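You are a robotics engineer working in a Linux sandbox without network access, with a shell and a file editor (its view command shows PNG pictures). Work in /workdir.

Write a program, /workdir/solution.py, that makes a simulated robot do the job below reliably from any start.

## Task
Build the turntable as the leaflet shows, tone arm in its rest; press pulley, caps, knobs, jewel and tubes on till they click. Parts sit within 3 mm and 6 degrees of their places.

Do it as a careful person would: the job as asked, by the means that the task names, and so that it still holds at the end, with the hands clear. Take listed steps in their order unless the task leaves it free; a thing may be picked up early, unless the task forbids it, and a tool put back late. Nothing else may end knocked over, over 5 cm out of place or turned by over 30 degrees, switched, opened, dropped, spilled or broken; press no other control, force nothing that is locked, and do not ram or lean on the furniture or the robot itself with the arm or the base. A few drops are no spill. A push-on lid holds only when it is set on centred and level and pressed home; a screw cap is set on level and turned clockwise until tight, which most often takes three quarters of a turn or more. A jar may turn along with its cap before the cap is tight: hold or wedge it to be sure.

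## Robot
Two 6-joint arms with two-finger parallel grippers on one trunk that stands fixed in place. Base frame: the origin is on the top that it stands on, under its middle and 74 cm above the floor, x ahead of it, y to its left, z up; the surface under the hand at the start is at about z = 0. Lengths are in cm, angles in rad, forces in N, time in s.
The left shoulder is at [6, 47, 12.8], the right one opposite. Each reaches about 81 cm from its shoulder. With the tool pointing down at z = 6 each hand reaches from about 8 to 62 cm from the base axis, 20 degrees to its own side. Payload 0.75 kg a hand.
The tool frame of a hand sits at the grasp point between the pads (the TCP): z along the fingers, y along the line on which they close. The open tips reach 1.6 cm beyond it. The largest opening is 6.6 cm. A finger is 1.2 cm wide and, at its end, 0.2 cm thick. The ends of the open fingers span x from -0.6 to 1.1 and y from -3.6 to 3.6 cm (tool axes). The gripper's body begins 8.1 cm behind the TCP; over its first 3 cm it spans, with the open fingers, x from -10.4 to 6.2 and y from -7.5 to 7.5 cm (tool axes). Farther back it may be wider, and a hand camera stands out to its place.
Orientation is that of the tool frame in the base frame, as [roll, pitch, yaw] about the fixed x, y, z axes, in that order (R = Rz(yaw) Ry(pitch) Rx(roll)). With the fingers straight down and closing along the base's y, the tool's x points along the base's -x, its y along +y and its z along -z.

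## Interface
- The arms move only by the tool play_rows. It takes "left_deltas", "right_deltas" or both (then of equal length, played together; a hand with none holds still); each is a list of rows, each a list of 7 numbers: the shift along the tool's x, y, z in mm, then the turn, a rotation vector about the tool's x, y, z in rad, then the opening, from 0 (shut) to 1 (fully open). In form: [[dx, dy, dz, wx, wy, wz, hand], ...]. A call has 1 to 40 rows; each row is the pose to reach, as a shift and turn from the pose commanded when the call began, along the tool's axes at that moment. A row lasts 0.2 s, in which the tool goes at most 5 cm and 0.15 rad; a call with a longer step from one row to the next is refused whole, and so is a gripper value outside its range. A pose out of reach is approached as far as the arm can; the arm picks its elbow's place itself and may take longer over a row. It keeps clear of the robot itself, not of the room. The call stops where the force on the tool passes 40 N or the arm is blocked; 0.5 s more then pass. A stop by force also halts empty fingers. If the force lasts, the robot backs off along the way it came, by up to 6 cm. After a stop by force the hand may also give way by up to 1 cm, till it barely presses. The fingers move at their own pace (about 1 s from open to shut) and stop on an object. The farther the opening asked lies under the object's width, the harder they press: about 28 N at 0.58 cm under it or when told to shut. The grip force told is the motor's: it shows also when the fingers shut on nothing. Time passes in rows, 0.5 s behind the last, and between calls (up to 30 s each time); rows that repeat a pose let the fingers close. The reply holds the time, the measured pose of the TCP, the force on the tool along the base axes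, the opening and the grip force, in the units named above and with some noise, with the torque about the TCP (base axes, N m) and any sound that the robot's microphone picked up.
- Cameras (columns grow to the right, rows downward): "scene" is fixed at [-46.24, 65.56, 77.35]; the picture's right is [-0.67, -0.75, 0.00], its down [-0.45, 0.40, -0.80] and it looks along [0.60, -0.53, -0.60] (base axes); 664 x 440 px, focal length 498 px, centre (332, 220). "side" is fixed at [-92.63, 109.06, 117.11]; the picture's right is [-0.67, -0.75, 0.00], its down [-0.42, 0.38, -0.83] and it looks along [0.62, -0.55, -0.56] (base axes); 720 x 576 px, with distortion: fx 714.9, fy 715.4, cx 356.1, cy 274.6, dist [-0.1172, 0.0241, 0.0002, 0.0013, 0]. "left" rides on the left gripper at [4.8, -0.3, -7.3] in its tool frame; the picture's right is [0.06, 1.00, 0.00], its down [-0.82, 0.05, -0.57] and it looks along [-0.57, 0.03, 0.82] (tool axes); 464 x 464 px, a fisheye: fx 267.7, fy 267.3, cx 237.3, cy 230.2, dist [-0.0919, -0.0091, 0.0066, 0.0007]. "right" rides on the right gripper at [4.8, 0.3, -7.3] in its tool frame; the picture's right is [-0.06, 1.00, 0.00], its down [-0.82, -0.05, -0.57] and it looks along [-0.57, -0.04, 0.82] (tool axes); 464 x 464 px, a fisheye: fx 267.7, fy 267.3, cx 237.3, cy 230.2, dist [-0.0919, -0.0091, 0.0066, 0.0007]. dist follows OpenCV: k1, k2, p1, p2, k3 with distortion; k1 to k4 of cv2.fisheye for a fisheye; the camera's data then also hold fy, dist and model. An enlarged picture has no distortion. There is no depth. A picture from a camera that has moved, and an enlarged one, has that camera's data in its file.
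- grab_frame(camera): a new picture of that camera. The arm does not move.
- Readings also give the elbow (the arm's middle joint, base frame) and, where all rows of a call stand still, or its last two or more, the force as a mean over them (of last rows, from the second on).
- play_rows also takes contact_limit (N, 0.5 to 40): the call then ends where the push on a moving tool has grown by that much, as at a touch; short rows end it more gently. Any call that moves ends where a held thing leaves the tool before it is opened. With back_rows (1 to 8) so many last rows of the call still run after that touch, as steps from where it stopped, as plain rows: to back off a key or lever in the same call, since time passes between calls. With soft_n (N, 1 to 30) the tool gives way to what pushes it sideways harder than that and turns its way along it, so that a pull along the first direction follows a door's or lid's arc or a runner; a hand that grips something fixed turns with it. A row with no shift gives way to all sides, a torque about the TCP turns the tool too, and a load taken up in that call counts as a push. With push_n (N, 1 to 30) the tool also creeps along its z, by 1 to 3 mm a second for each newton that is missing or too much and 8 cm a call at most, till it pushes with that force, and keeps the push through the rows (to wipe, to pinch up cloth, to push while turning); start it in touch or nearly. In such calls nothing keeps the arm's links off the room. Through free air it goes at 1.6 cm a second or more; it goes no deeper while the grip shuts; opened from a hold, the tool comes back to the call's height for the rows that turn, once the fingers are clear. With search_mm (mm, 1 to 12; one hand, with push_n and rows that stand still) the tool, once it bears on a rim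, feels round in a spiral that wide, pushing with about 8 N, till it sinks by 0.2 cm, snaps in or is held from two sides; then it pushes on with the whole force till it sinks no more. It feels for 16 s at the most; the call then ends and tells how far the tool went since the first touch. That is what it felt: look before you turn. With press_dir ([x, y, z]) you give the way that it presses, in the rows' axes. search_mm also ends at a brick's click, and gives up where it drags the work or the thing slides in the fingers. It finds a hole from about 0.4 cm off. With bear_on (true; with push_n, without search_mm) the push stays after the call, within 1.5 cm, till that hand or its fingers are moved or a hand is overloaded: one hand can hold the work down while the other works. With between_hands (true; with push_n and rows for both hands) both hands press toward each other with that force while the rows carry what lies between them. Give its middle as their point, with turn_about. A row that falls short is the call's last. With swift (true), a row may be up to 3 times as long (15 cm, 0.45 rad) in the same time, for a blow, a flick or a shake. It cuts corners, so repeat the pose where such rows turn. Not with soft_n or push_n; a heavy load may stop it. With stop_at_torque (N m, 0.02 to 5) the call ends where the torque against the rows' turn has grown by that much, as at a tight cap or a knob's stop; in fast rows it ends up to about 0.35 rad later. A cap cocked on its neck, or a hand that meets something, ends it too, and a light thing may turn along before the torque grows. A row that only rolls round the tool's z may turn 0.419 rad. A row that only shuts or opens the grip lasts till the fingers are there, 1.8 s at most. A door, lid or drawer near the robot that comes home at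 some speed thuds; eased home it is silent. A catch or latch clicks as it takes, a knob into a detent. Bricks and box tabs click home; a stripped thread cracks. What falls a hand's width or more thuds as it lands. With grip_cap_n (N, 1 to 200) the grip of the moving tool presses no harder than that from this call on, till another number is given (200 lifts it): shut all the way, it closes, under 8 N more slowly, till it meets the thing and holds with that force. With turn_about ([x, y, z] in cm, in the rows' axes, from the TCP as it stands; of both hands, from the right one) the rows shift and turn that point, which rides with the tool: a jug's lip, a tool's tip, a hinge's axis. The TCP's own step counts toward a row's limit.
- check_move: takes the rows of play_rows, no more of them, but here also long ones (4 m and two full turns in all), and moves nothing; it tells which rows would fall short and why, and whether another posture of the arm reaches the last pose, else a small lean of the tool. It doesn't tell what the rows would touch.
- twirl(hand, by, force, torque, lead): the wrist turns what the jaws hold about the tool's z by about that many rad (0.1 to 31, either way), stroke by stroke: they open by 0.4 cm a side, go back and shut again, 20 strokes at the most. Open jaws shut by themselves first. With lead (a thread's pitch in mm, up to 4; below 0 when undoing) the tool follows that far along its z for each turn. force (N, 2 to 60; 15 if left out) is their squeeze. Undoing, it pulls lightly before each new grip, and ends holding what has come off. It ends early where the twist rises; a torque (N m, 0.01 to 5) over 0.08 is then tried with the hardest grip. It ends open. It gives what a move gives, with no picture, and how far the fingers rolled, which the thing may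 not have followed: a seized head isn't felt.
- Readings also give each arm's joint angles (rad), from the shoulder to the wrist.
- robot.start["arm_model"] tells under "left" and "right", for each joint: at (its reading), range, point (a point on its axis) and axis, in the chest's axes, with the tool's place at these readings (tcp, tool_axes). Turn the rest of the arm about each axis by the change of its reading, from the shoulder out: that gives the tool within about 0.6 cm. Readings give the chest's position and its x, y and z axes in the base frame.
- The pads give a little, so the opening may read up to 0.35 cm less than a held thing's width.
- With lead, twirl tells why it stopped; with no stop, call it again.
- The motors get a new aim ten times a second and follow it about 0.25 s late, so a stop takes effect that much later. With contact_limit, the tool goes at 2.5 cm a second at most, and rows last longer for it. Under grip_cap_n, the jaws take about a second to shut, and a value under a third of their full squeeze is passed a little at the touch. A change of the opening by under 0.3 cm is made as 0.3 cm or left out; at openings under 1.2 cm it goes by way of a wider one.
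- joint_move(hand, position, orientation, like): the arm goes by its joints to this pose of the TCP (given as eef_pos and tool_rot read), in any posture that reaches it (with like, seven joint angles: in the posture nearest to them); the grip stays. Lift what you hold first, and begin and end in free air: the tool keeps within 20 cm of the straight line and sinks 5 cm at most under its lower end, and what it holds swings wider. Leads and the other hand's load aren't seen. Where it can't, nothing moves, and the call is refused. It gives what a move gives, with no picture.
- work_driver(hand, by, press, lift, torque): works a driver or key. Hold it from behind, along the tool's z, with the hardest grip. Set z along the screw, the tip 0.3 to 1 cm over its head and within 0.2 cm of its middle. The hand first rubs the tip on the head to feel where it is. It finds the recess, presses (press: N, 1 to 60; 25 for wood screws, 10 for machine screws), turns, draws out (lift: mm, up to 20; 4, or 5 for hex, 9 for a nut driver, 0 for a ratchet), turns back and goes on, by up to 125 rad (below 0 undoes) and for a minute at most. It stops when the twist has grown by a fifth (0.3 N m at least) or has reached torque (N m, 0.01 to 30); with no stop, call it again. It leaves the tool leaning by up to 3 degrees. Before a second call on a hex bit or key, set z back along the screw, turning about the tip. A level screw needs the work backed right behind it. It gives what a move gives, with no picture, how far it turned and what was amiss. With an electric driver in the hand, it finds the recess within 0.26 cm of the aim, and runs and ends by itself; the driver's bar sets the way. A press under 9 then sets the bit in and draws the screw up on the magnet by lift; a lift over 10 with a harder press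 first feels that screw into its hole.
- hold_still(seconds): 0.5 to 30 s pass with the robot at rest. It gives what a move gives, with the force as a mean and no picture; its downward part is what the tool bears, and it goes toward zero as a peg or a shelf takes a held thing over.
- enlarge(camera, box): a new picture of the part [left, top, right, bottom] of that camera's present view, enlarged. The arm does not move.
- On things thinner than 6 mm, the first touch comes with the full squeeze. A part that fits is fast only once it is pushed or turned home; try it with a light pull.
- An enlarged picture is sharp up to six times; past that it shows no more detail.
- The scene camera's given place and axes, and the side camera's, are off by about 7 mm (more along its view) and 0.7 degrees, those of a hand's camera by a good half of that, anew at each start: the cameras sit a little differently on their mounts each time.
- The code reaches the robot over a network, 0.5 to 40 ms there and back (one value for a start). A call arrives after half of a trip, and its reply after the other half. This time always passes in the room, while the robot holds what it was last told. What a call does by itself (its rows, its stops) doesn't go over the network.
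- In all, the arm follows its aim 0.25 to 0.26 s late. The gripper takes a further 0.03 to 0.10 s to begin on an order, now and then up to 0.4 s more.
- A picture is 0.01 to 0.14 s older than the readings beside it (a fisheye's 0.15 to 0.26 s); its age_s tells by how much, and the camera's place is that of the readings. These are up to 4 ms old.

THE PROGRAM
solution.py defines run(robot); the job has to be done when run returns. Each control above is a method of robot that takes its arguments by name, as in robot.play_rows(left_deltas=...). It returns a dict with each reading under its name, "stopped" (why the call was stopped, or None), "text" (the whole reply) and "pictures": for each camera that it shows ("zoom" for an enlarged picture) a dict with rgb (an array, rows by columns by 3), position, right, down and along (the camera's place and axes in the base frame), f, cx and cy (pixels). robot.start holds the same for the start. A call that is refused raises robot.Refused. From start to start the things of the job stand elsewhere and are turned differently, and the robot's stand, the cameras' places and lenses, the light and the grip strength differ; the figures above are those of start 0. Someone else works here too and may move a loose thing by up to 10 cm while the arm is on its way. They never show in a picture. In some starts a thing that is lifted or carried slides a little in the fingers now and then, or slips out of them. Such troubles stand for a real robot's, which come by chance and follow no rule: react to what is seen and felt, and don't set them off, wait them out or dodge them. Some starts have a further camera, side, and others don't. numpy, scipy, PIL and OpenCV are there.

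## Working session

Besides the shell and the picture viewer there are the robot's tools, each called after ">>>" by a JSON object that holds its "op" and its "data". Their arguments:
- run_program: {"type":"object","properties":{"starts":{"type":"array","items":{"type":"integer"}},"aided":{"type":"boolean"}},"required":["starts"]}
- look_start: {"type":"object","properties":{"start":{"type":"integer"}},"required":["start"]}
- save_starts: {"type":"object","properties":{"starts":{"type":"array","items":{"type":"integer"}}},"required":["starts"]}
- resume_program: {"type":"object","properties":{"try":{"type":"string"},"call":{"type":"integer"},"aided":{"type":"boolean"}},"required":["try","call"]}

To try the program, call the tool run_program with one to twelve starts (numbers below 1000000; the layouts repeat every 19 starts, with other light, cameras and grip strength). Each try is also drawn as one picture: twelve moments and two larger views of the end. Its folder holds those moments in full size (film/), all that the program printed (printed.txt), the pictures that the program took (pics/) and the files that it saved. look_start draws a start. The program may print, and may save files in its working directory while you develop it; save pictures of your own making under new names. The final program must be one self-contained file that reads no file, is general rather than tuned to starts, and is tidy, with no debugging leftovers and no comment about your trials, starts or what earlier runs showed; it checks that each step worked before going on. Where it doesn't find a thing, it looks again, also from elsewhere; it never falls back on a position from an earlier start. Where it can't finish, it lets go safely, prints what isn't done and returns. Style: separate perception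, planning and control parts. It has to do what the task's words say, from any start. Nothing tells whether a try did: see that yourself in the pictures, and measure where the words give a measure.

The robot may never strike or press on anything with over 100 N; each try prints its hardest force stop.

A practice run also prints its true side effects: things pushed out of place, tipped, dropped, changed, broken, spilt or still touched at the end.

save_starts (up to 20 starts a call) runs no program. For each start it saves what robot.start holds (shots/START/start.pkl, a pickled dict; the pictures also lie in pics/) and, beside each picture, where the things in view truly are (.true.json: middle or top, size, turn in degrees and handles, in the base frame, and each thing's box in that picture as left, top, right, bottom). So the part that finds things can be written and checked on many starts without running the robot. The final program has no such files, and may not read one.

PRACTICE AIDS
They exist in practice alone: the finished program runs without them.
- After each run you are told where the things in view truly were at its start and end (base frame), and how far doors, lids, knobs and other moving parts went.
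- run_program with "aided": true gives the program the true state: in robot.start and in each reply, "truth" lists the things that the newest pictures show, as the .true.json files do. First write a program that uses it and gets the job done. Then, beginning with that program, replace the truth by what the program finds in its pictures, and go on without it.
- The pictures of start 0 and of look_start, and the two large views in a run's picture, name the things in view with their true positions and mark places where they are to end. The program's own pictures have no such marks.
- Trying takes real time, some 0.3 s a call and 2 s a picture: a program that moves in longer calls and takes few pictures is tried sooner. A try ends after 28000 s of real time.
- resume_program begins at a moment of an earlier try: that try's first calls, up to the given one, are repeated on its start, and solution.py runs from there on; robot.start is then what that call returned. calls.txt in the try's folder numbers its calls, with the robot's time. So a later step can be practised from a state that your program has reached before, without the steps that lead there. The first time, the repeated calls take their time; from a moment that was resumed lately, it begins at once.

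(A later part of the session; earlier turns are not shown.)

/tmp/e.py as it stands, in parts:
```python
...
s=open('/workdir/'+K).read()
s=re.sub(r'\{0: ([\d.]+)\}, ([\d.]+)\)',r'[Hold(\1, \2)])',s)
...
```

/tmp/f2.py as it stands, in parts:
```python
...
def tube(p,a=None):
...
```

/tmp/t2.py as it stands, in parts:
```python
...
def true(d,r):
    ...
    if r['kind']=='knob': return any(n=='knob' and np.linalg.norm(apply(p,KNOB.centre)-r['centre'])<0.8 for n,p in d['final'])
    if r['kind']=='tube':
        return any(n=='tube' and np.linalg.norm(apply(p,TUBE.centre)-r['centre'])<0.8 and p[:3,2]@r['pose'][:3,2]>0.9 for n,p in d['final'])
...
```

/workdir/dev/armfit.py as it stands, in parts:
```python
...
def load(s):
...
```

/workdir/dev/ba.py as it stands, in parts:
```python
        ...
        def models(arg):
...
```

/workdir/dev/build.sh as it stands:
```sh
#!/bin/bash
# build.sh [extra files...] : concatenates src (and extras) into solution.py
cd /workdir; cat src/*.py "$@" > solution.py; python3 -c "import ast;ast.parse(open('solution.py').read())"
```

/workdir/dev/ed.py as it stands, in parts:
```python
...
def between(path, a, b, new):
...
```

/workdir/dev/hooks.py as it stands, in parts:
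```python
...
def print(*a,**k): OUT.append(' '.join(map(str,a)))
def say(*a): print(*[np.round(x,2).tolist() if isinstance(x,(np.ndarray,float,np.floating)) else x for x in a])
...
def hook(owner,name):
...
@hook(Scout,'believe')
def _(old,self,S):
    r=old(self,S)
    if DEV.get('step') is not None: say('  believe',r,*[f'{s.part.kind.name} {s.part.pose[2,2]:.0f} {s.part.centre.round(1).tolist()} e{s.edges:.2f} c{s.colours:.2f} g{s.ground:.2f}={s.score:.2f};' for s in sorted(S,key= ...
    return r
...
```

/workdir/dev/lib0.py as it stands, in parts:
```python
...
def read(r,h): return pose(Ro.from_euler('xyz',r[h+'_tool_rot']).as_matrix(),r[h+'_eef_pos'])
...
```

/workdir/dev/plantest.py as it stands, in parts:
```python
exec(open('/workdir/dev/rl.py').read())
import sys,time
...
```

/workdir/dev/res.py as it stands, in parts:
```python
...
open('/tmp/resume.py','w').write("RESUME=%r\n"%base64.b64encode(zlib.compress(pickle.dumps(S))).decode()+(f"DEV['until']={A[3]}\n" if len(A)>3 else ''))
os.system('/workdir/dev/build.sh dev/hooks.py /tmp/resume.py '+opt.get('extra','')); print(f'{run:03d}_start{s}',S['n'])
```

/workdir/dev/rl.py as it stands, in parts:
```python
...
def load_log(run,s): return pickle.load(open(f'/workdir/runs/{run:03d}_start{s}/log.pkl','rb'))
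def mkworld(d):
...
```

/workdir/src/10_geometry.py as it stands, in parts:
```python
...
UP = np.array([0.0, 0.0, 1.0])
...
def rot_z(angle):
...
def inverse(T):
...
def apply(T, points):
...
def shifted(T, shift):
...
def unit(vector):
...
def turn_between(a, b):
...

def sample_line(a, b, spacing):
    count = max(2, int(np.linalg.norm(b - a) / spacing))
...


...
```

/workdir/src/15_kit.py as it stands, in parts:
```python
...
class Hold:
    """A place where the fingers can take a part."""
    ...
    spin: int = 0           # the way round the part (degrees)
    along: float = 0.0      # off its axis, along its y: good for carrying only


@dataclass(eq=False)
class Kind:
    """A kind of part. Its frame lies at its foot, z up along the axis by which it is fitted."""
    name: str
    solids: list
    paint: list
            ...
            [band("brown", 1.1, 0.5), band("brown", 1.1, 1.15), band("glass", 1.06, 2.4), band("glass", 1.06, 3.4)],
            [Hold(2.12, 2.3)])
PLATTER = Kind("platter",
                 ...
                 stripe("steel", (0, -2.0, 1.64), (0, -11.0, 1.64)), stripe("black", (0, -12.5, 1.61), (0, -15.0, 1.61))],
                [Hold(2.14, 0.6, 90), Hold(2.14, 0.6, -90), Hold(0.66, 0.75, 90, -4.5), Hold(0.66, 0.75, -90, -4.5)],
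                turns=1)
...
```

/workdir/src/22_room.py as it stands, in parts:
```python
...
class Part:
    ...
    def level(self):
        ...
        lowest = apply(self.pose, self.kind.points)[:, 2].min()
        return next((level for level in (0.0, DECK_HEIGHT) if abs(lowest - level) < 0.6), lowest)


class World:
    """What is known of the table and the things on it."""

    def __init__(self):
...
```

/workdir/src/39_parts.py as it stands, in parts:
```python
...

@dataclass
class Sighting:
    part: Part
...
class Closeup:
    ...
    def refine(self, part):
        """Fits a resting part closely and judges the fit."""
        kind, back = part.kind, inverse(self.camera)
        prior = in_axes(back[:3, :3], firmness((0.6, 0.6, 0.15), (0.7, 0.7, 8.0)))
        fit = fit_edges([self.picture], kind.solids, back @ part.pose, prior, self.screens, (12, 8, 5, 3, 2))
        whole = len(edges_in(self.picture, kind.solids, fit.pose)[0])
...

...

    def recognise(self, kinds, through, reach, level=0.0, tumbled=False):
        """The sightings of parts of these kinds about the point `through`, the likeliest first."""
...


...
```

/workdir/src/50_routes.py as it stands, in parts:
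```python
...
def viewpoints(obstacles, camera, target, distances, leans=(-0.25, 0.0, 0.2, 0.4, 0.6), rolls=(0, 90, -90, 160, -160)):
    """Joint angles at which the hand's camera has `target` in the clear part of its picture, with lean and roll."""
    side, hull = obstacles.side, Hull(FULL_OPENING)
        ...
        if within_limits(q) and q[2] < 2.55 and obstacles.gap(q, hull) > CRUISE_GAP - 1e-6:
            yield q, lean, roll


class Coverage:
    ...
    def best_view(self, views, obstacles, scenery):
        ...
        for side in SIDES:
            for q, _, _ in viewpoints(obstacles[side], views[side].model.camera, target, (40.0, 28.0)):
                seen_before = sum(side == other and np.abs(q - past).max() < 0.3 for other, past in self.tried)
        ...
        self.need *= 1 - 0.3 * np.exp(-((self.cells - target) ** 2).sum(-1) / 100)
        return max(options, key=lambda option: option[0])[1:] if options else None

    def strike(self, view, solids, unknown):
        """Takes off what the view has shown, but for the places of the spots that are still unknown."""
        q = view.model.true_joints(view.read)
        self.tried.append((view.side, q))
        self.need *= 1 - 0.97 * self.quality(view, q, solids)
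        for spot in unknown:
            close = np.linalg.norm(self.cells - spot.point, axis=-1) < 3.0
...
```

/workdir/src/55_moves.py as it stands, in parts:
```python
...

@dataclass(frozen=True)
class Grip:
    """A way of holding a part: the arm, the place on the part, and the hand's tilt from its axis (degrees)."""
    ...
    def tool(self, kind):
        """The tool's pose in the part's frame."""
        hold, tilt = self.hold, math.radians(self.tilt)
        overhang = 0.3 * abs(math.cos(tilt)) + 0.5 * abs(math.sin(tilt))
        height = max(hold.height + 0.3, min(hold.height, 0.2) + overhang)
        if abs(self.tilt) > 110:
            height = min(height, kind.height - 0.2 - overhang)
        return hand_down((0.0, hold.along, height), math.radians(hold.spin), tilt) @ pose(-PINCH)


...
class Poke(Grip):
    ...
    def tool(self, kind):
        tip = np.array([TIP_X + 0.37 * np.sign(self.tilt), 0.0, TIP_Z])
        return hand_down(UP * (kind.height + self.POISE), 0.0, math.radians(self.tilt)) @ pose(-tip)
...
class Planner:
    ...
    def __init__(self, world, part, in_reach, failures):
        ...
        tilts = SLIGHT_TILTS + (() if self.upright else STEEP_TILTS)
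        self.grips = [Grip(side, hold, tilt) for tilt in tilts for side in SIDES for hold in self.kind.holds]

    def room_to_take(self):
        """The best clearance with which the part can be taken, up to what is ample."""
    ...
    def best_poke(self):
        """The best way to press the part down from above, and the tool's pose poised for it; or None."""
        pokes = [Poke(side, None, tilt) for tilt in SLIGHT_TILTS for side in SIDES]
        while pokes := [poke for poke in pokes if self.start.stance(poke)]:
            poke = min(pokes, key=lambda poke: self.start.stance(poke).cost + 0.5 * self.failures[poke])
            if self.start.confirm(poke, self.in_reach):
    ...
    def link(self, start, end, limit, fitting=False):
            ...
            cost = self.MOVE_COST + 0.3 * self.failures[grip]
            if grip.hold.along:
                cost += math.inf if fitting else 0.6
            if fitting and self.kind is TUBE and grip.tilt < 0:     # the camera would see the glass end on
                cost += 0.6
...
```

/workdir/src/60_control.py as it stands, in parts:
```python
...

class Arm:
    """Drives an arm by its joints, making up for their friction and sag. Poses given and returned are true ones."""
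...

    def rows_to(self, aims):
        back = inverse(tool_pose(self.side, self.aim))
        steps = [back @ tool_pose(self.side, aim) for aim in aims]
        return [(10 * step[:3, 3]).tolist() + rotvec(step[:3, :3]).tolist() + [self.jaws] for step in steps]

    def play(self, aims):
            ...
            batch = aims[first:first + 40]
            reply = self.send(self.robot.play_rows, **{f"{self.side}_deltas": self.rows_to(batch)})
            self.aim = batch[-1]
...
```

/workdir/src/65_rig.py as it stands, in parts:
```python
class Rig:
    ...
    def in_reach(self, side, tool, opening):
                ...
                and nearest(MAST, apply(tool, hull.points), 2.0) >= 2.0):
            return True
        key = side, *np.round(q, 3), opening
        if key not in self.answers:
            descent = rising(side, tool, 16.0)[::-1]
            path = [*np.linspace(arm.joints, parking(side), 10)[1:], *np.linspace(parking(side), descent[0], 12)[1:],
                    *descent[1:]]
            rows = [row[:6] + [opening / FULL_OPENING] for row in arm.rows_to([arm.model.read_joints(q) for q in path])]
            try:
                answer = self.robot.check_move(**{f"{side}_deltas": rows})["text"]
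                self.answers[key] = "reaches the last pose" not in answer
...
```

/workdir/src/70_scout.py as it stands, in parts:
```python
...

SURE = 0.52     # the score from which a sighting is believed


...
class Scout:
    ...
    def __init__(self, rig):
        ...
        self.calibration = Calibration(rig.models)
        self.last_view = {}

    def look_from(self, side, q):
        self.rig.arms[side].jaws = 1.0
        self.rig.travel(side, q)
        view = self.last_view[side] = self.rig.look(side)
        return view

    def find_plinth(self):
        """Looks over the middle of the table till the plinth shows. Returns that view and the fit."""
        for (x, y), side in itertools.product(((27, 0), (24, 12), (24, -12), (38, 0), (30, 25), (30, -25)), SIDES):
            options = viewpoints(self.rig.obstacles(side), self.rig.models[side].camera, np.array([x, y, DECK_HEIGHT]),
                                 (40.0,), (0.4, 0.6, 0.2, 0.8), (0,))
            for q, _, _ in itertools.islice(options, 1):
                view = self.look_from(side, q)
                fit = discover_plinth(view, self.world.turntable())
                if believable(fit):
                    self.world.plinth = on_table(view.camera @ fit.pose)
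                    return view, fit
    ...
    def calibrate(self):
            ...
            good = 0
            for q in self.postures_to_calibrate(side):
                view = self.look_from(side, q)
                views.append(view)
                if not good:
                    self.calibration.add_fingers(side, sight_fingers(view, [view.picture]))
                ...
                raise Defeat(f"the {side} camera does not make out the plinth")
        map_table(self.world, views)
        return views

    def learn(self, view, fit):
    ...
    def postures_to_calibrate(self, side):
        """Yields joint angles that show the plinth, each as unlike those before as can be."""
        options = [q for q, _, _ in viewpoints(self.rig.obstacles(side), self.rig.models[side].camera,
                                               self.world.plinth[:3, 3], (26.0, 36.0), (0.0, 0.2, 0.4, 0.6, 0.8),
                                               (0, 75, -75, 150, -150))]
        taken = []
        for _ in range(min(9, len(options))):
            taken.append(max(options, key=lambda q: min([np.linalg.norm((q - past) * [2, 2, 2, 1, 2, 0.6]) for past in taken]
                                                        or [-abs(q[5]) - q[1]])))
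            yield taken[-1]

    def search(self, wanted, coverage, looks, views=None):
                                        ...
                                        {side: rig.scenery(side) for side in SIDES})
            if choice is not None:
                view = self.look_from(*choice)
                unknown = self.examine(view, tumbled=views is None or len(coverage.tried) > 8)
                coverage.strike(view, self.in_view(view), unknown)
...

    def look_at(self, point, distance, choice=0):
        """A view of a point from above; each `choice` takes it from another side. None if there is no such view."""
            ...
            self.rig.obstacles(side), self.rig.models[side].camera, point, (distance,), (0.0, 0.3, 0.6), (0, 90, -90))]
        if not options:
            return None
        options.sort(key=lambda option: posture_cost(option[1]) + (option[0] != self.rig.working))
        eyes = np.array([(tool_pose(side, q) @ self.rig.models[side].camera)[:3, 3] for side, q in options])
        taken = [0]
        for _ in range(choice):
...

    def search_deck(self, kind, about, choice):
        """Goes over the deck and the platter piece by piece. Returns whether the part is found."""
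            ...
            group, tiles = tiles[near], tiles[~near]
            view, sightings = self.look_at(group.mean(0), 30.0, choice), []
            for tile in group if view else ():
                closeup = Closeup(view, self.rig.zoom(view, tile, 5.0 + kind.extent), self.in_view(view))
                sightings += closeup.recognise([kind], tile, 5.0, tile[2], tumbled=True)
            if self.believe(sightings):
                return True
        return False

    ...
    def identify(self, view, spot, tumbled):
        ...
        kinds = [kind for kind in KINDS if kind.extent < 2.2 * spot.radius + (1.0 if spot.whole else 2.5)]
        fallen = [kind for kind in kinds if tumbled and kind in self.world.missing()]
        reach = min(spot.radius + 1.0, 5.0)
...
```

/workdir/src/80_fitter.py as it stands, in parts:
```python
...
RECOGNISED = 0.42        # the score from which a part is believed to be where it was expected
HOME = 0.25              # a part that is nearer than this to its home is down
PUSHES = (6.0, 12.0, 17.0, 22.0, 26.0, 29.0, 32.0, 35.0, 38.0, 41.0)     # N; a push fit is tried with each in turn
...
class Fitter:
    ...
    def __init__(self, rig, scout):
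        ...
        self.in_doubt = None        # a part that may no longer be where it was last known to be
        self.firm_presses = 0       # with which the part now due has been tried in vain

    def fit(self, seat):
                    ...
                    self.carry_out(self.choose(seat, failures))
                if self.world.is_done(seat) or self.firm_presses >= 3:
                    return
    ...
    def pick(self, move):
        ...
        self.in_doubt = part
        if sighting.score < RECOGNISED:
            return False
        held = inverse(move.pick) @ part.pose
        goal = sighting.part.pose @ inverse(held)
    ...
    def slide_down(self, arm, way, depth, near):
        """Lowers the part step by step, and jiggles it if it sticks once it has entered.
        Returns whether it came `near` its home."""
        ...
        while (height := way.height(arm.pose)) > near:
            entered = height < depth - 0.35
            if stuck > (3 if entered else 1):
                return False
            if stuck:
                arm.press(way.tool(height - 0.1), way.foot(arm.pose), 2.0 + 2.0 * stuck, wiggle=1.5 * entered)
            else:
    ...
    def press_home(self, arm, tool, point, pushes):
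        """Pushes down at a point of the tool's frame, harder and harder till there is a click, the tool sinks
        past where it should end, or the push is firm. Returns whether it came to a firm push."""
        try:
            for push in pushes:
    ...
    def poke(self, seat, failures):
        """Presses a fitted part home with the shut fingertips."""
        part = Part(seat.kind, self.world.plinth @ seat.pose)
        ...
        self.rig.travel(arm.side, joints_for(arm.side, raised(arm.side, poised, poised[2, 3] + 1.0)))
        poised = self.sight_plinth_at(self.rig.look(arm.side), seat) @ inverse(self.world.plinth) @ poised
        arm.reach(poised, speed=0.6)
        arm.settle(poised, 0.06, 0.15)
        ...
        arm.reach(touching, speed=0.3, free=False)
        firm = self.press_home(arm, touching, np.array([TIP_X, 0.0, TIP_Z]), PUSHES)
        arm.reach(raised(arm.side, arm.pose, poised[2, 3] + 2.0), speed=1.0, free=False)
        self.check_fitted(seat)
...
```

```bash
cd /workdir; python3 -c "
import sys; sys.path.insert(0,'dev'); import truths; print([t['name'] for t in truths.load(3)])"; sed -i "s/    if r\['kind'\]=='tube':/    if r['kind']=='knob': return any(n=='knob' and np.linalg.norm(apply(p,KNOB.centre)-r['centre'])<0.8 for n,p in d['final'])\n    if r['kind']=='tube':/; s/sum(b\[0\]<t for b in tp),sum(b\[0\]>t for b in fp)/int(sum(b[0]<t for b in tp)),int(sum(b[0]>t for b in fp))/; s/tp\[:14\]+fp\[:16\]/fp[:12]/" /tmp/t2.py; python3 /tmp/t2.py 2>&1 | grep -v Warn; cat /tmp/rec0.txt /tmp/rec1.txt | wc -l; pgrep -f recdata
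```

```text
['turntable plinth', 'motor', 'idler wheel', 'thrust bearing', 'drive drum', 'platter', 'counterweight', 'arm rest', 'arm pillar', 'capacitor', 'tone arm', 'motor pulley', 'idler cap', 'spindle cap', 'lamp jewel', 'plain knob']
old 494 25 [(0.4, 1, 4), (0.45, 4, 2), (0.5, 13, 2), (0.52, 20, 2), (0.55, 38, 2), (0.6, 92, 2)]
1 495 24 [(0.4, 2, 4), (0.45, 4, 2), (0.5, 13, 2), (0.52, 20, 2), (0.55, 38, 2), (0.6, 90, 2)]
0.5 495 24 [(0.4, 0, 4), (0.45, 4, 2), (0.5, 10, 2), (0.52, 19, 2), (0.55, 35, 2), (0.6, 90, 2)]
0.3 495 24 [(0.4, 0, 4), (0.45, 3, 2), (0.5, 10, 2), (0.52, 16, 2), (0.55, 38, 2), (0.6, 93, 2)]
0.1 495 24 [(0.4, 0, 5), (0.45, 3, 3), (0.5, 12, 2), (0.52, 18, 2), (0.55, 36, 2), (0.6, 99, 2)]
floor 495 24 [(0.4, 0, 4), (0.45, 3, 2), (0.5, 10, 2), (0.52, 16, 2), (0.55, 38, 2), (0.6, 93, 2)]
0.76 False 15 6 53 idler cap [ 44.3 -53.2   0.5] sil 0.66 in 0.66 c 0.82 g 0.94 inpic 1.00 None
0.73 False 15 6 51 idler cap [ 44.3 -53.2   0.5] sil 0.64 in 0.65 c 0.78 g 0.90 inpic 1.00 None
0.44 False 17 2 68 arm pillar [ 56.5 -22.3   2.9] sil 0.29 in 0.11 c 0.87 g 0.58 inpic 0.72 None
0.42 False 17 3 51 tone arm [20.4 -7.3  1.5] sil 0.22 in 0.13 c 0.92 g 0.79 inpic 0.93 None
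0.39 False 17 3 55 thrust bearing [32.3 57.   0.6] sil 0.42 in 0.24 c 0.92 g 0.12 inpic 0.60 None
0.38 False 19 15 67 tube [ 0.9 -4.9  1.1] sil 0.41 in 0.00 c 0.50 g 0.44 inpic 0.44 None
0.36 False 19 9 45 arm pillar [ 56.8 -12.1   2.9] sil 0.27 in 0.07 c 0.88 g 0.24 inpic 0.84 None
0.36 False 17 3 34 spindle cap [35.8 -8.7  0.7] sil 0.24 in 0.15 c 0.47 g 0.76 inpic 1.00 None
0.35 False 17 3 57 spindle cap [12.5 -7.5  0.7] sil 0.18 in 0.10 c 0.75 g 0.65 inpic 1.00 None
0.35 False 19 13 49 spindle cap [ 34.5 -32.7   0.7] sil 0.22 in 0.07 c 0.60 g 0.69 inpic 1.00 None
0.32 False 17 3 65 arm rest [ 0.7 -4.2  2.9] sil 0.23 in 0.03 c 0.63 g 0.75 inpic 0.49 None
0.32 False 17 10 58 spindle cap [41.4 46.2  0.7] sil 0.19 in 0.03 c 0.94 g 0.31 inpic 0.87 None
24
```

```bash
cd /workdir && cp -r src /tmp/src_019 && cat > /tmp/e1.py <<'EOF'
import sys; sys.path.insert(0,'/workdir/dev'); from ed import *
# ---- scout
sub('src/70_scout.py','''SURE = 0.52     # the score from which a sighting is believed
''','''SURE, LIKELY = 0.5, 0.37     # the scores from which a sighting is believed: at once, or if a second one agrees
''')
sub('src/70_scout.py','''        self.last_view = {}

    def look_from(self, side, q):
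        self.rig.arms[side].jaws = 1.0
        self.rig.travel(side, q)
        view''','''        self.last_view = {}
        self.hints = []      # doubtful sightings, each with the camera's place

    def look_from(self, side, q):
        """The view from these joint angles, or None if the arm does not get there."""
        self.rig.arms[side].jaws = 1.0
        try:
            self.rig.travel(side, q)
        except Trouble as trouble:
            print(f"A viewpoint is left out: {trouble}")
            return None
        view''')
sub('src/70_scout.py','''            for q, _, _ in itertools.islice(options, 1):
                view = self.look_from(side, q)
                fit = discover_plinth(view, self.world.turntable())
                if believable(fit):
''','''            if view := next(filter(None, (self.look_from(side, q) for q in options)), None):
                fit = discover_plinth(view, self.world.turntable())
                if believable(fit):
''')
sub('src/70_scout.py','''            for q in self.postures_to_calibrate(side):
                view = self.look_from(side, q)
                views.append(view)
''','''            for view in filter(None, (self.look_from(side, q) for q in self.postures_to_calibrate(side))):
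                views.append(view)
''')
sub('src/70_scout.py','''        options = [q for q, _, _ in viewpoints(self.rig.obstacles(side), self.rig.models[side].camera,
                                               self.world.plinth[:3, 3], (26.0, 36.0), (0.0, 0.2, 0.4, 0.6, 0.8),
                                               (0, 75, -75, 150, -150))]
        taken = []
        for _ in range(min(9, len(options))):
            taken.append(max(options, key=lambda q: min([np.linalg.norm((q - past) * [2, 2, 2, 1, 2, 0.6]) for past in taken]
                                                        or [-abs(q[5]) - q[1]])))
            yield taken[-1]
''','''        options = viewpoints(self.rig.obstacles(side), self.rig.models[side].camera, self.world.plinth[:3, 3],
                             (26.0, 36.0), (0.0, 0.2, 0.4, 0.6, 0.8), (0, 75, -75, 150, -150))
        options = sorted(options, key=lambda q: abs(q[5]) + q[1])
        return [options[i] for i in spread_out([q * [2, 2, 2, 1, 2, 0.6] for q in options], 9)]
''')
sub('src/70_scout.py','"""Yields joint angles that show the plinth, each','"""Joint angles that show the plinth, each')
sub('src/70_scout.py','''            if choice is not None:
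                view = self.look_from(*choice)
                unknown''','''            if view := choice and self.look_from(*choice):
                unknown''')
sub('src/70_scout.py','''                    map_table(self.world, views)
            if not set''','''                    map_table(self.world, views)
                self.follow_hints()
            if not set''')
between('src/70_scout.py','    def look_at(self','    def search_deck','''    def views_of(self, point, distance, first=0):
        """Yields views of a point from above, each from another side than those before."""
        rig = self.rig
        options = [(side, q) for side in SIDES for q in viewpoints(
            rig.obstacles(side), rig.models[side].camera, point, (distance,), (0.0, 0.3, 0.6), (0, 90, -90))]
        options.sort(key=lambda option: posture_cost(option[1]) + (option[0] != rig.working))
        eyes = [(tool_pose(side, q) @ rig.models[side].camera)[:3, 3] for side, q in options]
        return filter(None, (self.look_from(*options[i]) for i in spread_out(eyes, 5)[first:]))

    def close_looks(self, part):
        """Yields views of a part's place from three sides, each with an enlarged picture of it."""
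        for view in itertools.islice(self.views_of(part.centre, 20.0), 3):
            yield view, self.rig.zoom(view, part.centre, part.kind.extent + 2.0)

    def follow_hints(self):
        """Looks closely wherever a missing part has been glimpsed."""
        for _, part in list(self.hints):
            if part.kind in self.world.missing() and self.world.has_room_for(part):
                for view, picture in itertools.islice(self.close_looks(part), 2):
                    closeup = Closeup(view, picture, self.in_view(view))
                    alike = [kind for kind in KINDS if abs(kind.extent - part.kind.extent) < 0.6]
                    if self.believe(view, closeup.recognise(alike, part.centre, 1.5, part.level, [part.kind])):
                        break
        self.hints = []

''')
sub('src/70_scout.py','''            view, sightings = self.look_at(group.mean(0), 30.0, choice), []
            for tile in group if view else ():
                closeup = Closeup(view, self.rig.zoom(view, tile, 5.0 + kind.extent), self.in_view(view))
                sightings += closeup.recognise([kind], tile, 5.0, tile[2], tumbled=True)
            if self.believe(sightings):
                return True
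''','''            if view := next(self.views_of(group.mean(0), 30.0, choice), None):
                sightings = []
                for tile in group:
                    closeup = Closeup(view, self.rig.zoom(view, tile, 5.0 + kind.extent), self.in_view(view))
                    sightings += closeup.recognise([kind], tile, 5.0, tile[2], [kind])
                self.believe(view, sightings)
                self.follow_hints()
            if kind not in self.world.missing():
                return True
''')
between('src/70_scout.py','        fallen = [kind',None,'''        fallen = self.world.missing() if tumbled else []
        return self.believe(view, closeup.recognise(kinds, spot.point, min(spot.radius + 1.0, 5.0), 0.0, fallen))

    def believe(self, view, sightings):
        """Enters the best sighting if it is sure, or agrees with a hint from elsewhere; else it may become a hint.
        Returns whether that told anything new."""
        possible = [each for each in sightings if each.score > LIKELY and self.world.has_room_for(each.part)]
        if not possible:
            return False
        best, eye = max(possible, key=lambda sighting: sighting.score), view.camera[:3, 3]
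        if best.score > SURE or any(math.dist(eye, other) > 6.0 and best.part.matches(hint) for other, hint in self.hints):
            return self.world.take_note(best.part)
        self.hints.append((eye, best.part))
        return False


''')
sub('src/22_room.py','''abs(lowest - level) < 0.6), lowest)
''','''abs(lowest - level) < 0.6), lowest)

    def matches(self, other):
        """Whether this is the same part in the same place."""
        return self.kind is other.kind and math.dist(self.centre, other.centre) < 0.7
''')
sub('src/10_geometry.py','''def sample_line(''','''def spread_out(points, count):
    """The indices of so many of the points: the first, and then always the one farthest from those before."""
    taken = [0][:len(points)]
    while len(taken) < min(count, len(points)):
        taken.append(int(np.argmax([min(math.dist(point, points[i]) for i in taken) for point in points])))
    return taken


def sample_line(''')
sub('src/50_routes.py','''in the clear part of its picture, with lean and roll."""''','''in the clear part of its picture."""''')
sub('src/50_routes.py','            yield q, lean, roll\n','            yield q\n')
sub('src/50_routes.py','            for q, _, _ in viewpoints(','            for q in viewpoints(')
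sub('src/50_routes.py','''        return max(options, key=lambda option: option[0])[1:] if options else None
''','''        if not options:
            return None
        self.tried.append(max(options, key=lambda option: option[0])[1:])
        return self.tried[-1]
''')
sub('src/50_routes.py','''        q = view.model.true_joints(view.read)
        self.tried.append((view.side, q))
        self.need *= 1 - 0.97 * self.quality(view, q, solids)
''','''        self.need *= 1 - 0.97 * self.quality(view, view.model.true_joints(view.read), solids)
''')
between('src/39_parts.py','    def recognise(','@dataclass\nclass Spot','''    def recognise(self, kinds, through, reach, level, fallen):
        """Sightings of parts of these kinds about the point `through`. The `fallen` kinds may lie in any posture."""
        sightings = []
        for tumbled in (False, True):
            group = [kind for kind in kinds if (kind in fallen) == tumbled]
            tries = [self.try_out(kind, rotation, through, level, reach)
                     for kind in group for rotation in postures(kind, tumbled)]
            chosen, each = [], 7 if len(group) == 1 else 3
            for _, part in sorted(tries, key=lambda entry: -entry[0]):
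                if len(chosen) < 7 and sum(other.kind is part.kind for other in chosen) < each:
                    chosen.append(part)
            sightings += map(self.refine, chosen)
        return sightings


''')
sub('src/39_parts.py','''        """Fits a resting part closely and judges the fit."""
        kind, back = part.kind, inverse(self.camera)
        prior = in_axes(back[:3, :3], firmness((0.6, 0.6, 0.15), (0.7, 0.7, 8.0)))
''','''        """Fits a resting part closely and judges the fit. On the turntable it may be propped on something."""
        kind, back = part.kind, inverse(self.camera)
        rise, slant = (0.25, 6.0) if part.level else (0.15, 0.7)
        prior = in_axes(back[:3, :3], firmness((0.6, 0.6, rise), (slant, slant, 8.0)))
''')
# ---- rig
between('src/65_rig.py','        if key not in self.answers:','            try:\n                answer','''        if key not in self.answers:
            self.use(None)
            descent = rising(side, tool, 16.0)[::-1]
            path = [*np.linspace(arm.joints, descent[0], 16)[1:], *descent[1:]]
            rows = unwound(arm.rows_to([arm.model.read_joints(q) for q in path], opening / FULL_OPENING))
''')
sub('src/60_control.py','''    def rows_to(self, aims):''','''    def rows_to(self, aims, jaws):''')
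sub('src/60_control.py','''.tolist() + [self.jaws] for step''','''.tolist() + [jaws] for step''')
sub('src/60_control.py','self.rows_to(batch)}','self.rows_to(batch, self.jaws)}')
sub('src/60_control.py','''class Arm:''','''def unwound(rows):
    """The rows with turns that grow on past half a turn, rather than flip over there."""
    for before, row in zip(rows, rows[1:]):
        turn = np.array(row[3:6])
        row[3:6] = min(turn, turn - 2 * math.pi * unit(turn), key=lambda way: math.dist(way, before[3:6])).tolist()
    return rows


class Arm:''')
# ---- holds
sub('src/15_kit.py','''    along: float = 0.0      # off its axis, along its y: good for carrying only
''','''    along: float = 0.0      # off its axis, along its y
    endwise: bool = False   # by its two ends, while it lies

    @property
    def for_fitting(self):
        """Whether it is good for more than carrying."""
        return not (self.along or self.endwise)
''')
sub('src/15_kit.py','[Hold(2.12, 2.3)])','[Hold(2.12, 2.3), Hold(5.32, 2.66, endwise=True)])')
sub('src/55_moves.py','''        hold, tilt = self.hold, math.radians(self.tilt)
''','''        hold, tilt = self.hold, math.radians(self.tilt)
        if hold.endwise:
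            return pose(UP * hold.height, turn_between([0.0, 1.0, 0.0], UP)) @ pose(0.2 * UP - PINCH)
''')
sub('src/55_moves.py','''        self.grips = [Grip(side, hold, tilt) for tilt in tilts for side in SIDES for hold in self.kind.holds]
''','''        self.grips = [Grip(side, hold, tilt) for tilt in tilts for side in SIDES for hold in self.kind.holds
                      if not (hold.endwise and tilt)]
''')
sub('src/55_moves.py','''            if grip.hold.along:
                cost += math.inf if fitting else 0.6
''','''            if not grip.hold.for_fitting:
                cost += math.inf if fitting else 1.5 if grip.hold.endwise else 0.6
''')
# ---- pokes
sub('src/55_moves.py','''        tip = np.array([TIP_X + 0.37 * np.sign(self.tilt), 0.0, TIP_Z])''','''        tip = np.array([TIP_X + np.clip(0.055 * self.tilt, -0.45, 0.45), 0.0, TIP_Z])''')
sub('src/55_moves.py','for tilt in SLIGHT_TILTS for side in SIDES]\n        while pokes','for tilt in SLIGHT_TILTS + (4, -4, 8, -8) for side in SIDES]\n        while pokes')
sub('src/55_moves.py','.cost + 0.5 * self.failures[poke])','.cost + 0.25 * self.failures[poke])')
sub('src/80_fitter.py','''        self.firm_presses = 0       # with which the part now due has been tried in vain
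''','''        self.doubted = []           # parts that have not looked right from just above
        self.firm_presses = 0       # with which the part now due has been tried in vain
        self.poke_shift = {}        # by arm: where to press that part, from its middle
''')
sub('src/80_fitter.py','''        self.firm_presses = 0
        for _ in range(16):''','''        self.firm_presses, self.poke_shift = 0, {side: np.zeros(3) for side in SIDES}
        for _ in range(24):''')
sub('src/80_fitter.py','self.firm_presses >= 3:','self.firm_presses >= 8:')
sub('src/80_fitter.py','''        if sighting.score < RECOGNISED:
            return False
''','''        found_again = sighting.edges > OUTLINED and any(map(part.matches, self.doubted))
        if sighting.score < RECOGNISED and not found_again:
            self.doubted.append(part)
            return False
''')
sub('src/80_fitter.py','''HOME = 0.25 ''','''OUTLINED = 0.15          # the least that its edges bear it out, whatever it mirrors
HOME = 0.25 ''')
sub('src/80_fitter.py','''        past where it should end, or the push is firm. Returns whether it came to a firm push."""
        try:''','''        past where it should end, or the push is firm. Returns whether it came to a firm push, and the point's drift."""
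        try:''')
sub('src/80_fitter.py','''            return True
        firm = arm.force > FIRM
        arm.relax()
        return firm
''','''            return True, np.zeros(3)
        firm, drift = arm.force > FIRM, (apply(arm.pose, point) - apply(tool, point)) * [1, 1, 0]
        arm.relax()
        return firm, drift
''')
sub('src/80_fitter.py','''        poised = self.sight_plinth_at(self.rig.look(arm.side), seat) @ inverse(self.world.plinth) @ poised
''','''        plinth = self.sight_plinth_at(self.rig.look(arm.side), seat)
        poised = shifted(plinth @ inverse(self.world.plinth) @ poised, self.poke_shift[arm.side])
''')
sub('src/80_fitter.py','''        firm = self.press_home(arm, touching, np.array([TIP_X, 0.0, TIP_Z]), PUSHES)
''','''        firm, drift = self.press_home(arm, touching, np.array([TIP_X, 0.0, TIP_Z]), PUSHES)
        self.poke_shift[arm.side] = np.clip(self.poke_shift[arm.side] - 0.1 * unit(drift), -0.25, 0.25)
''')
sub('src/80_fitter.py','''        """Presses a fitted part home with the shut fingertips."""''','''        """Presses a fitted part home with the shut fingertips. As a push off its middle cocks it, the next one
        is aimed against the way in which this one drifts."""''')
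sub('src/80_fitter.py','''            entered = height < depth - 0.35
            if stuck > (3 if entered else 1):''','''            entered, on_chamfer = height < depth - 0.35, height < depth - 0.15
            if stuck > (3 if entered else 2 if on_chamfer else 1):''')
sub('src/80_fitter.py','wiggle=1.5 * entered)','wiggle=1.5 * on_chamfer)')
sub('src/80_fitter.py','and jiggles it if it sticks once it has entered.','and jiggles it if it sticks once it has begun to enter.')
sub('dev/hooks.py','''def _(old,self,S):
    r=old(self,S)
    if DEV.get('step') is not None: say''','''def _(old,self,view,S):
    r=old(self,view,S)
    if DEV.get('step') is not None or self.hints: say''')
EOF
python3 /tmp/e1.py && dev/build.sh dev/hooks.py && cat dev/plantest.py && grep -n "step\b.*call\|^1[12] " runs/019_start14/dev.txt | head; tail -4 runs/019_start14/dev.txt runs/019_start15/dev.txt | cut -c1-200
```

```text
exec(open('/workdir/dev/rl.py').read())
import sys,time
def plan_all(W,verbose=True):
    for seat in STEPS:
        if seat in W.filled: continue
        t=time.time(); out=[]
        for _ in range(8):
            m=next_move(W,seat,lambda *a:True,collections.Counter())
            if not m: print('NONE',seat.kind.name,[p.centre.round(1) for p in W.loose if p.kind is seat.kind]); break
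            out.append(('' if m.part.kind is seat.kind else '['+m.part.kind.name+']')+f'{m.grip.side[0]}{m.grip.tilt}{"*"*bool(m.grip.hold.along)}({m.cost:.1f})')
            W.loose.remove(m.part)
            if m.seat: break
            W.loose.append(Part(m.part.kind,m.place@inverse(m.pick)@m.part.pose)); out[-1]+=str(W.loose[-1].centre.round())
        W.filled.append(seat)
        if verbose: print(seat.kind.name[:9],'>'.join(out),f'{time.time()-t:.0f}s',end=' | ')
    print()
def top(W,s=6):
    im=np.full((82*s,160*s,3),255,np.uint8); px=lambda p:np.stack([(80-p[:,1])*s,(76-p[:,0])*s],1).astype(np.int32)
    for so in W.furniture()+BASE_PLATES+W.things():
        cv2.polylines(im,[cv2.convexHull(px(so.surface(0.5 if so.slim else 2)))],True,(0,0,0),1)
    return im
if __name__=='__main__' and len(sys.argv)>2:
    for s in map(int,sys.argv[2:]):
        W=mkworld([l for l in load_log(int(sys.argv[1]),s) if l['what']=='step'][0]['world']); W.table=(W.table[0],(W.table[1][0],max(68,W.table[1][1]))); cv2.imwrite(f'/tmp/top{s}.png',top(W)); print(s,W.plinth[:2,3],np.degrees(yaw_of(W.plinth))); plan_all(W)
100:11 tube call 362
106:12 tube call 382tail: option used in invalid context -- 4
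```

```bash
cd /workdir && for s in 14 15; do tail -n 5 runs/019_start$s/dev.txt | cut -c1-160; done; grep -n "call" runs/019_start14/dev.txt | tail -n 3; python3 dev/res.py 19 14 13 14
```

```text
 down [-0.05, -0.0, 0.93] [0.53, 0.15] [0.01, 0.01]
 press 0,3,3 (1,1,15)  6,-11,15 (-2,1,10)  7,-12,18 (-4,4,1) snap -1,-1,0 (-6,2,3)  CLICK
13 tube call 419
Stopped: the tube cannot be reached.
Not done: tube, platter, spindle cap, arm rest, arm pillar, tone arm, counterweight
 down [-0.02, 0.01, 1.02] [0.15] [-0.04, 0.05]
 press 1,1,3 (-4,5,15)  0,2,5 (-1,4,4)  0,0,12 (-1,5,0)  2,4,15 (1,7,-11) snap -1,0,0 (1,7,-9)  CLICK
6 lamp jewel call 300
Stopped: the lamp jewel cannot be reached.
Not done: lamp jewel, knob, knob, knob, capacitor, tube, tube, tube, platter, spindle cap, arm rest, arm pillar, tone arm, counterweight
100:11 tube call 362
106:12 tube call 382
115:13 tube call 419
019_start14 419
```

>>> {"op": "resume_program", "data": {"try": "019_start14", "call": 419}}

```text
start 14: the program ran to its end; ended at 1166 s after 9 calls; force stops 0; side effects: none; picture: runs/027_start14/film.png
truly, at the start (base frame, cm): turntable plinth middle [31.7, -2.1, 5.5], turned -89.0 degrees; motor middle [23.3, 18.4, 2.3], turned -179.0 degrees; idler wheel middle [14.3, 5.5, 0.5], turned -17.0 degrees; thrust bearing middle [32.3, 18.7, 0.6], turned 39.0 degrees; drive drum middle [28.4, 34.8, 1.3], turned -30.0 degrees; platter middle [48.2, 39.0, 1.9], turned 82.0 degrees; counterweight middle [32.5, -23.4, 0.7], turned 154.0 degrees; arm rest middle [43.0, -26.9, 2.9], turned -3.0 degrees; arm pillar middle [47.6, -13.8, 2.9], turned -141.0 degrees; capacitor middle [26.9, -58.2, 1.9], turned -158.0 degrees; tone arm middle [9.9, -17.1, 1.6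], turned 143.0 degrees; motor pulley middle [32.3, -29.5, 0.7], turned -8.0 degrees; idler cap middle [34.9, -52.9, 0.6], turned 2.0 degrees; spindle cap middle [42.6, -42.6, 0.7], turned -36.0 degrees; lamp jewel middle [4.7, -28.9, 0.7], turned 126.0 degrees; plain knob middle [30.3, -34.7, 0.9], turned -175.0 degrees
truly, at the end (base frame, cm): turntable plinth middle [31.7, -2.1, 5.5], turned -89.0 degrees; motor middle [32.0, 10.7, 4.5], turned -178.0 degrees; idler wheel middle [34.0, 9.1, 6.5], turned -16.0 degrees; thrust bearing middle [32.0, 4.9, 5.2], turned 27.0 degrees; drive drum middle [32.1, 4.8, 7.1], turned -74.0 degrees; platter middle [48.2, 39.0, 1.9], turned 82.0 degrees; counterweight middle [32.5, -23.4, 0.7], turned 154.0 degrees; arm rest middle [43.0, -26.9, 2.9], turned -3.0 degrees; arm pillar middle [47.6, -13.8, 2.9], turned -141.0 degrees; capacitor middle [40.6, -3.1, 6.5], turned -83.0 degrees; tone arm middle [9.9, -17.1, 1.6], turned 143.0 degrees; motor pulley middle [32.0, 10.7, 6.5], turned 15.0 degrees; idler cap middle [33.9, 9.0, 7.5], turned 89.0 degrees; spindle cap middle [42.6, -42.6, 0.7], turned -36.0 degrees; lamp jewel middle [22.8, -4.1, 5.5], turned 125.0 degrees; plain knob middle [28.2, -16.0, 5.7], turned -144.0 degrees
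Not done: tube, platter, spindle cap, arm rest, arm pillar, tone arm, counterweight
```

```bash
cd /workdir && cat runs/027_start14/dev.txt | cut -c1-200; python3 - <<'EOF'
exec(open('/workdir/dev/rl.py').read())
C=pickle.load(open('runs/027_start14/calls.pkl','rb'))
for c in C[419:]:
    if c['name']=='check_move': print(c['text'][:330].replace('\n',' | ')); print()
L=load_log(27,14); W=mkworld(L[-1]['world']); p=[p for p in W.loose if p.kind is TUBE][0]; print(p.centre,p.pose[:3,2])
P=Planner(W,p,lambda *a:True,collections.Counter())
for g in P.grips:
    if P.start.stance(g): print(g,[(round(s.cost,2),round(s.gap,2),round(base_margin(g.side,apply(s.tool,Hull(g.opening).guarded)),2),np.degrees(joints_for(g.side,s.tool)).round().tolist()) for s in P.start._stances[g]])
EOF
```

```text
13 tube call 421
Stopped: the tube cannot be reached.
Not done: tube, platter, spindle cap, arm rest, arm pillar, tone arm, counterweight
right hand would fall short: row 25, 26, 27, 28, 29, 30 (row 25: the arm would meet the robot's body; short by 0.4 cm and 0.0 rad; no clear posture reaches the last pose from here)

right hand would fall short: row 23, 24, 25, 26, 27, 28, 29, 30, 31 (row 23: the arm would meet the robot's body; short by 0.6 cm and 0.0 rad; no clear posture reaches the last pose from here)

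right hand would fall short: row 24, 25, 26, 27, 28, 29, 30, 31 (row 24: the arm would meet the robot's body; short by 0.8 cm and 0.0 rad; no clear posture reaches the last pose from here)

right hand would fall short: row 25, 26, 27, 28, 29, 30 (row 25: the arm would meet the robot's body; short by 0.6 cm and 0.0 rad; no clear posture reaches the last pose from here)

right hand would fall short: row 23, 24, 25, 26, 27, 28, 29, 30, 31 (row 23: the arm would meet the robot's body; short by 0.5 cm and 0.0 rad; no clear posture reaches the last pose from here)

right hand would fall short: row 26, 27, 28, 29, 30, 31 (row 26: the arm would meet the robot's body; short by 0.9 cm and 0.0 rad; no clear posture reaches the last pose from here; it does with the tool turned by [0.052, 0.314, -0.419] rad about the base axes)

[ 18.496 -44.055   1.012] [-0.425 -0.905  0.   ]
Grip(side='right', hold=Hold(width=2.12, height=2.3, spin=0, along=0.0, endwise=False), tilt=125) [(np.float64(2.04), np.float64(0.37), np.float64(-0.14), [29.0, 3.0, 142.0, -10.0, 72.0, 145.0])]
Grip(side='right', hold=Hold(width=2.12, height=2.3, spin=0, along=0.0, endwise=False), tilt=-125) [(np.float64(0.89), np.float64(0.55), np.float64(-0.11), [39.0, -1.0, 146.0, -16.0, 68.0, -16.0]), (np.float64(1.92), np.float64(0.37), np.float64(0.25), [30.0, 4.0, 141.0, -10.0, 72.0, -34.0])]
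Grip(side='right', hold=Hold(width=2.12, height=2.3, spin=0, along=0.0, endwise=False), tilt=135) [(np.float64(2.59), np.float64(0.33), np.float64(0.36), [33.0, 10.0, 138.0, -13.0, 78.0, 150.0])]
Grip(side='right', hold=Hold(width=2.12, height=2.3, spin=0, along=0.0, endwise=False), tilt=-135) [(np.float64(1.49), np.float64(0.45), np.float64(0.43), [42.0, 8.0, 141.0, -17.0, 74.0, -12.0])]
Grip(side='right', hold=Hold(width=2.12, height=2.3, spin=0, along=0.0, endwise=False), tilt=145) [(np.float64(3.25), np.float64(0.32), np.float64(0.88), [37.0, 17.0, 135.0, -15.0, 83.0, 154.0])]
```

```bash
cd /workdir && cat > /tmp/t3.py <<'EOF'
exec(open('/workdir/dev/rl.py').read())
L=load_log(27,14); W=mkworld(L[-1]['world']); p=[p for p in W.loose if p.kind is TUBE][0]
P=Planner(W,p,lambda *a:True,collections.Counter())
g=[g for g in P.grips if g.hold.endwise and g.side=='right'][0]; O=P.obstacles['right']; h=Hull(g.opening)
print([(q.kind.name,q.centre.round(1)) for q in W.loose if math.dist(q.centre,p.centre)<15])
for k in range(24):
    tool=p.pose@pose(rotation=rot_z(k*math.pi/12))@g.tool(TUBE)
    if tool[2,2]<-.5:
        q=joints_for('right',tool); print(k,tool[:3,2],np.degrees(q).round(),within_limits(q),[round(O.gap(joints_for('right',raised('right',tool,tool[2,3]+z)),h,1.0),2) for z in(0,1.5,3.5,6,9)],round(base_margin('right',apply(tool,h.guarded)),2),apply(tool,h.points)[:,2].min().round(2))
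EOF
python3 /tmp/t3.py
```

```text
[('tube', array([ 18.5, -44.1,   1. ]))]
3 [-0.64   0.3   -0.707] [  -7.    8.  140.   13.   76. -170.] False [np.float64(0.2), np.float64(0.95), 1.0, 1.0, 1.0] 0.03 0.3
4 [-0.453  0.212 -0.866] [  -4.   -5.  147.   12.   66. -166.] True [np.float64(-0.2), np.float64(0.13), 1.0, 1.0, 1.0] -0.9 0.32
5 [-0.234  0.11  -0.966] [   3.  -18.  154.    8.   57. -158.] True [np.float64(-1.58), np.float64(-0.85), 1.0, 1.0, 1.0] -2.28 0.4
6 [-0. -0. -1.] [  14.  -31.  161.   -0.   49. -141.] True [np.float64(-3.74), np.float64(-1.76), np.float64(-0.81), np.float64(0.83), 1.0] -4.44 0.52
7 [ 0.234 -0.11  -0.966] [  37.  -40.  168.  -18.   47. -106.] False [np.float64(-5.73), np.float64(-4.01), np.float64(-1.71), np.float64(-1.01), np.float64(-0.71)] -6.43 0.4
8 [ 0.453 -0.212 -0.866] [ 70. -37. 172. -38.  54. -59.] False [np.float64(-8.2), np.float64(-6.23), np.float64(-3.63), np.float64(-2.97), np.float64(-3.43)] -8.9 0.32
9 [ 0.64  -0.3   -0.707] [ 97. -15. 172. -44.  60. -22.] False [np.float64(-10.89), np.float64(-9.41), np.float64(-6.79), np.float64(-3.88), np.float64(-4.76)] -11.59 0.01
```

```bash
cd /workdir && cat > /tmp/e2.py <<'EOF'
import sys; sys.path.insert(0,'/workdir/dev'); from ed import *
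between('src/15_kit.py','@dataclass(frozen=True)\nclass Hold','@dataclass(eq=False)\nclass Kind','''@dataclass(frozen=True, eq=False)
class Hold:
    """A place where the fingers can take a part."""
    width: float            # between the fingers
    height: float           # of the fingertips' ends above the part's foot
    spin: int = 0           # the way round the part (degrees)
    frame: np.ndarray = None      # that stands in for the part's own, if the hold is good for carrying only
    endwise: bool = False


def by_its_ends(length, radius):
    """The holds on the two ends of a lying tube. Those askew are set off towards its round end."""
    lying = pose((0.0, radius, length / 2), turn_between([0.0, 1.0, 0.0], UP))
    return [Hold(length, 0.55, flip + skew, lying @ pose((skew / 75, 0.0, 0.0)), True)
            for flip in (0, 180) for skew in (0, 22, -22)]


''')
sub('src/15_kit.py','Hold(5.32, 2.66, endwise=True)])','*by_its_ends(5.32, 1.06)])')
sub('src/15_kit.py','Hold(0.66, 0.75, 90, -4.5), Hold(0.66, 0.75, -90, -4.5)],','*[Hold(0.66, 0.75, spin, pose((0, -4.5, 0))) for spin in (90, -90)]],')
between('src/55_moves.py','        if hold.endwise:\n','        overhang =','')
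sub('src/55_moves.py','''        return hand_down((0.0, hold.along, height), math.radians(hold.spin), tilt) @ pose(-PINCH)
''','''        tool = hand_down(UP * height, math.radians(hold.spin), tilt) @ pose(-PINCH)
        return tool if hold.frame is None else hold.frame @ tool
''')
sub('src/55_moves.py','if not (hold.endwise and tilt)]','if not hold.endwise or -50 <= tilt <= -20]')
sub('src/55_moves.py','if not grip.hold.for_fitting:','if grip.hold.frame is not None:')
sub('dev/plantest.py','bool(m.grip.hold.along)','(m.grip.hold.frame is not None)')
EOF
python3 /tmp/e2.py; cat > /tmp/x1.py <<'EOF'
@hook(Fitter,'choose')
def _(old,self,seat,failures):
    W=self.world; p=[p for p in W.loose if p.kind is TUBE][0]
    P=Planner(W,p,self.rig.in_reach,failures)
    extra=[Grip('right',Hold(2.2,h),t) for h in(0.45,) for t in(-105,-125,-135,-145,125,135)]
    for g in [g for g in P.grips if g.hold.endwise]+extra:
        if P.start.stance(g):
            for s in P.start._stances[g][:3]:
                lo=apply(s.tool,np.array([[TIP_X,y,TIP_Z] for y in(-g.opening/2,g.opening/2)]))[:,2]
                say(g.hold.width,g.hold.spin,g.tilt,'cost',s.cost,'gap',s.gap,'margin',base_margin(g.side,apply(s.tool,Hull(g.opening).guarded)),lo,np.degrees(joints_for(g.side,s.tool)).round(),self.rig.in_reach(g.side,s.tool,g.opening))
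    raise Defeat('x')
EOF
python3 dev/res.py 19 14 13 14 extra=/tmp/x1.py; python3 - <<'EOF'
exec(open('/workdir/dev/rl.py').read())
for h in TUBE.holds[1:]:
    T=Grip('right',h,0).tool(TUBE); P=apply(inverse(T),TUBE.points); k=np.abs(P[:,2]-PINCH[2])<0.5
    P=P[k]; print(h.spin,P[P[:,1].argmin()]-PINCH,P[P[:,1].argmax()]-PINCH, apply(inverse(T),[0,0,4.26])-PINCH)
EOF
```

```text
019_start14 419
0 [ 0.093 -2.66  -0.495] [ 0.    2.66 -0.21] [ 0.    1.6  -0.21]
22 [ 0.341 -2.731 -0.21 ] [-0.457  2.645 -0.21 ] [-0.327  1.593 -0.21 ]
-22 [-0.341 -2.731 -0.21 ] [ 0.457  2.645 -0.21 ] [ 0.327  1.593 -0.21 ]
180 [-0.   -2.66 -0.21] [-0.093  2.66  -0.495] [-0.   -1.6  -0.21]
202 [ 0.457 -2.645 -0.21 ] [-0.341  2.731 -0.21 ] [ 0.327 -1.593 -0.21 ]
158 [-0.457 -2.645 -0.21 ] [ 0.341  2.731 -0.21 ] [-0.327 -1.593 -0.21 ]
```

>>> {"op": "resume_program", "data": {"try": "019_start14", "call": 419}}

```text
start 14: the program ran to its end; ended at 1166 s after 30 calls; force stops 0; side effects: none; picture: runs/028_start14/film.png
truly, at the start (base frame, cm): turntable plinth middle [31.7, -2.1, 5.5], turned -89.0 degrees; motor middle [23.3, 18.4, 2.3], turned -179.0 degrees; idler wheel middle [14.3, 5.5, 0.5], turned -17.0 degrees; thrust bearing middle [32.3, 18.7, 0.6], turned 39.0 degrees; drive drum middle [28.4, 34.8, 1.3], turned -30.0 degrees; platter middle [48.2, 39.0, 1.9], turned 82.0 degrees; counterweight middle [32.5, -23.4, 0.7], turned 154.0 degrees; arm rest middle [43.0, -26.9, 2.9], turned -3.0 degrees; arm pillar middle [47.6, -13.8, 2.9], turned -141.0 degrees; capacitor middle [26.9, -58.2, 1.9], turned -158.0 degrees; tone arm middle [9.9, -17.1, 1.6], turned 143.0 degrees; motor pulley middle [32.3, -29.5, 0.7], turned -8.0 degrees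; idler cap middle [34.9, -52.9, 0.6], turned 2.0 degrees; spindle cap middle [42.6, -42.6, 0.7], turned -36.0 degrees; lamp jewel middle [4.7, -28.9, 0.7], turned 126.0 degrees; plain knob middle [30.3, -34.7, 0.9], turned -175.0 degrees
truly, at the end (base frame, cm): turntable plinth middle [31.7, -2.1, 5.5], turned -89.0 degrees; motor middle [32.0, 10.7, 4.5], turned -178.0 degrees; idler wheel middle [34.0, 9.1, 6.5], turned -16.0 degrees; drive drum middle [32.1, 4.8, 7.1], turned -74.0 degrees; platter middle [48.2, 39.0, 1.9], turned 82.0 degrees; counterweight middle [32.5, -23.4, 0.7], turned 154.0 degrees; arm rest middle [43.0, -26.9, 2.9], turned -3.0 degrees; arm pillar middle [47.6, -13.8, 2.9], turned -141.0 degrees; capacitor middle [40.6, -3.1, 6.5], turned -83.0 degrees; tone arm middle [9.9, -17.1, 1.6], turned 143.0 degrees; motor pulley middle [32.0, 10.7, 6.5], turned 15.0 degrees; idler cap middle [33.9, 9.0, 7.5], turned 89.0 degrees; spindle cap middle [42.6, -42.6, 0.7], turned -36.0 degrees; lamp jewel middle [22.8, -4.1, 5.5], turned 125.0 degrees; plain knob middle [28.2, -16.0, 5.7], turned -144.0 degrees; plain knob middle [23.8, -16.1, 5.7], turned 121.0 degrees
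Not done: tube, platter, spindle cap, arm rest, arm pillar, tone arm, counterweight
```

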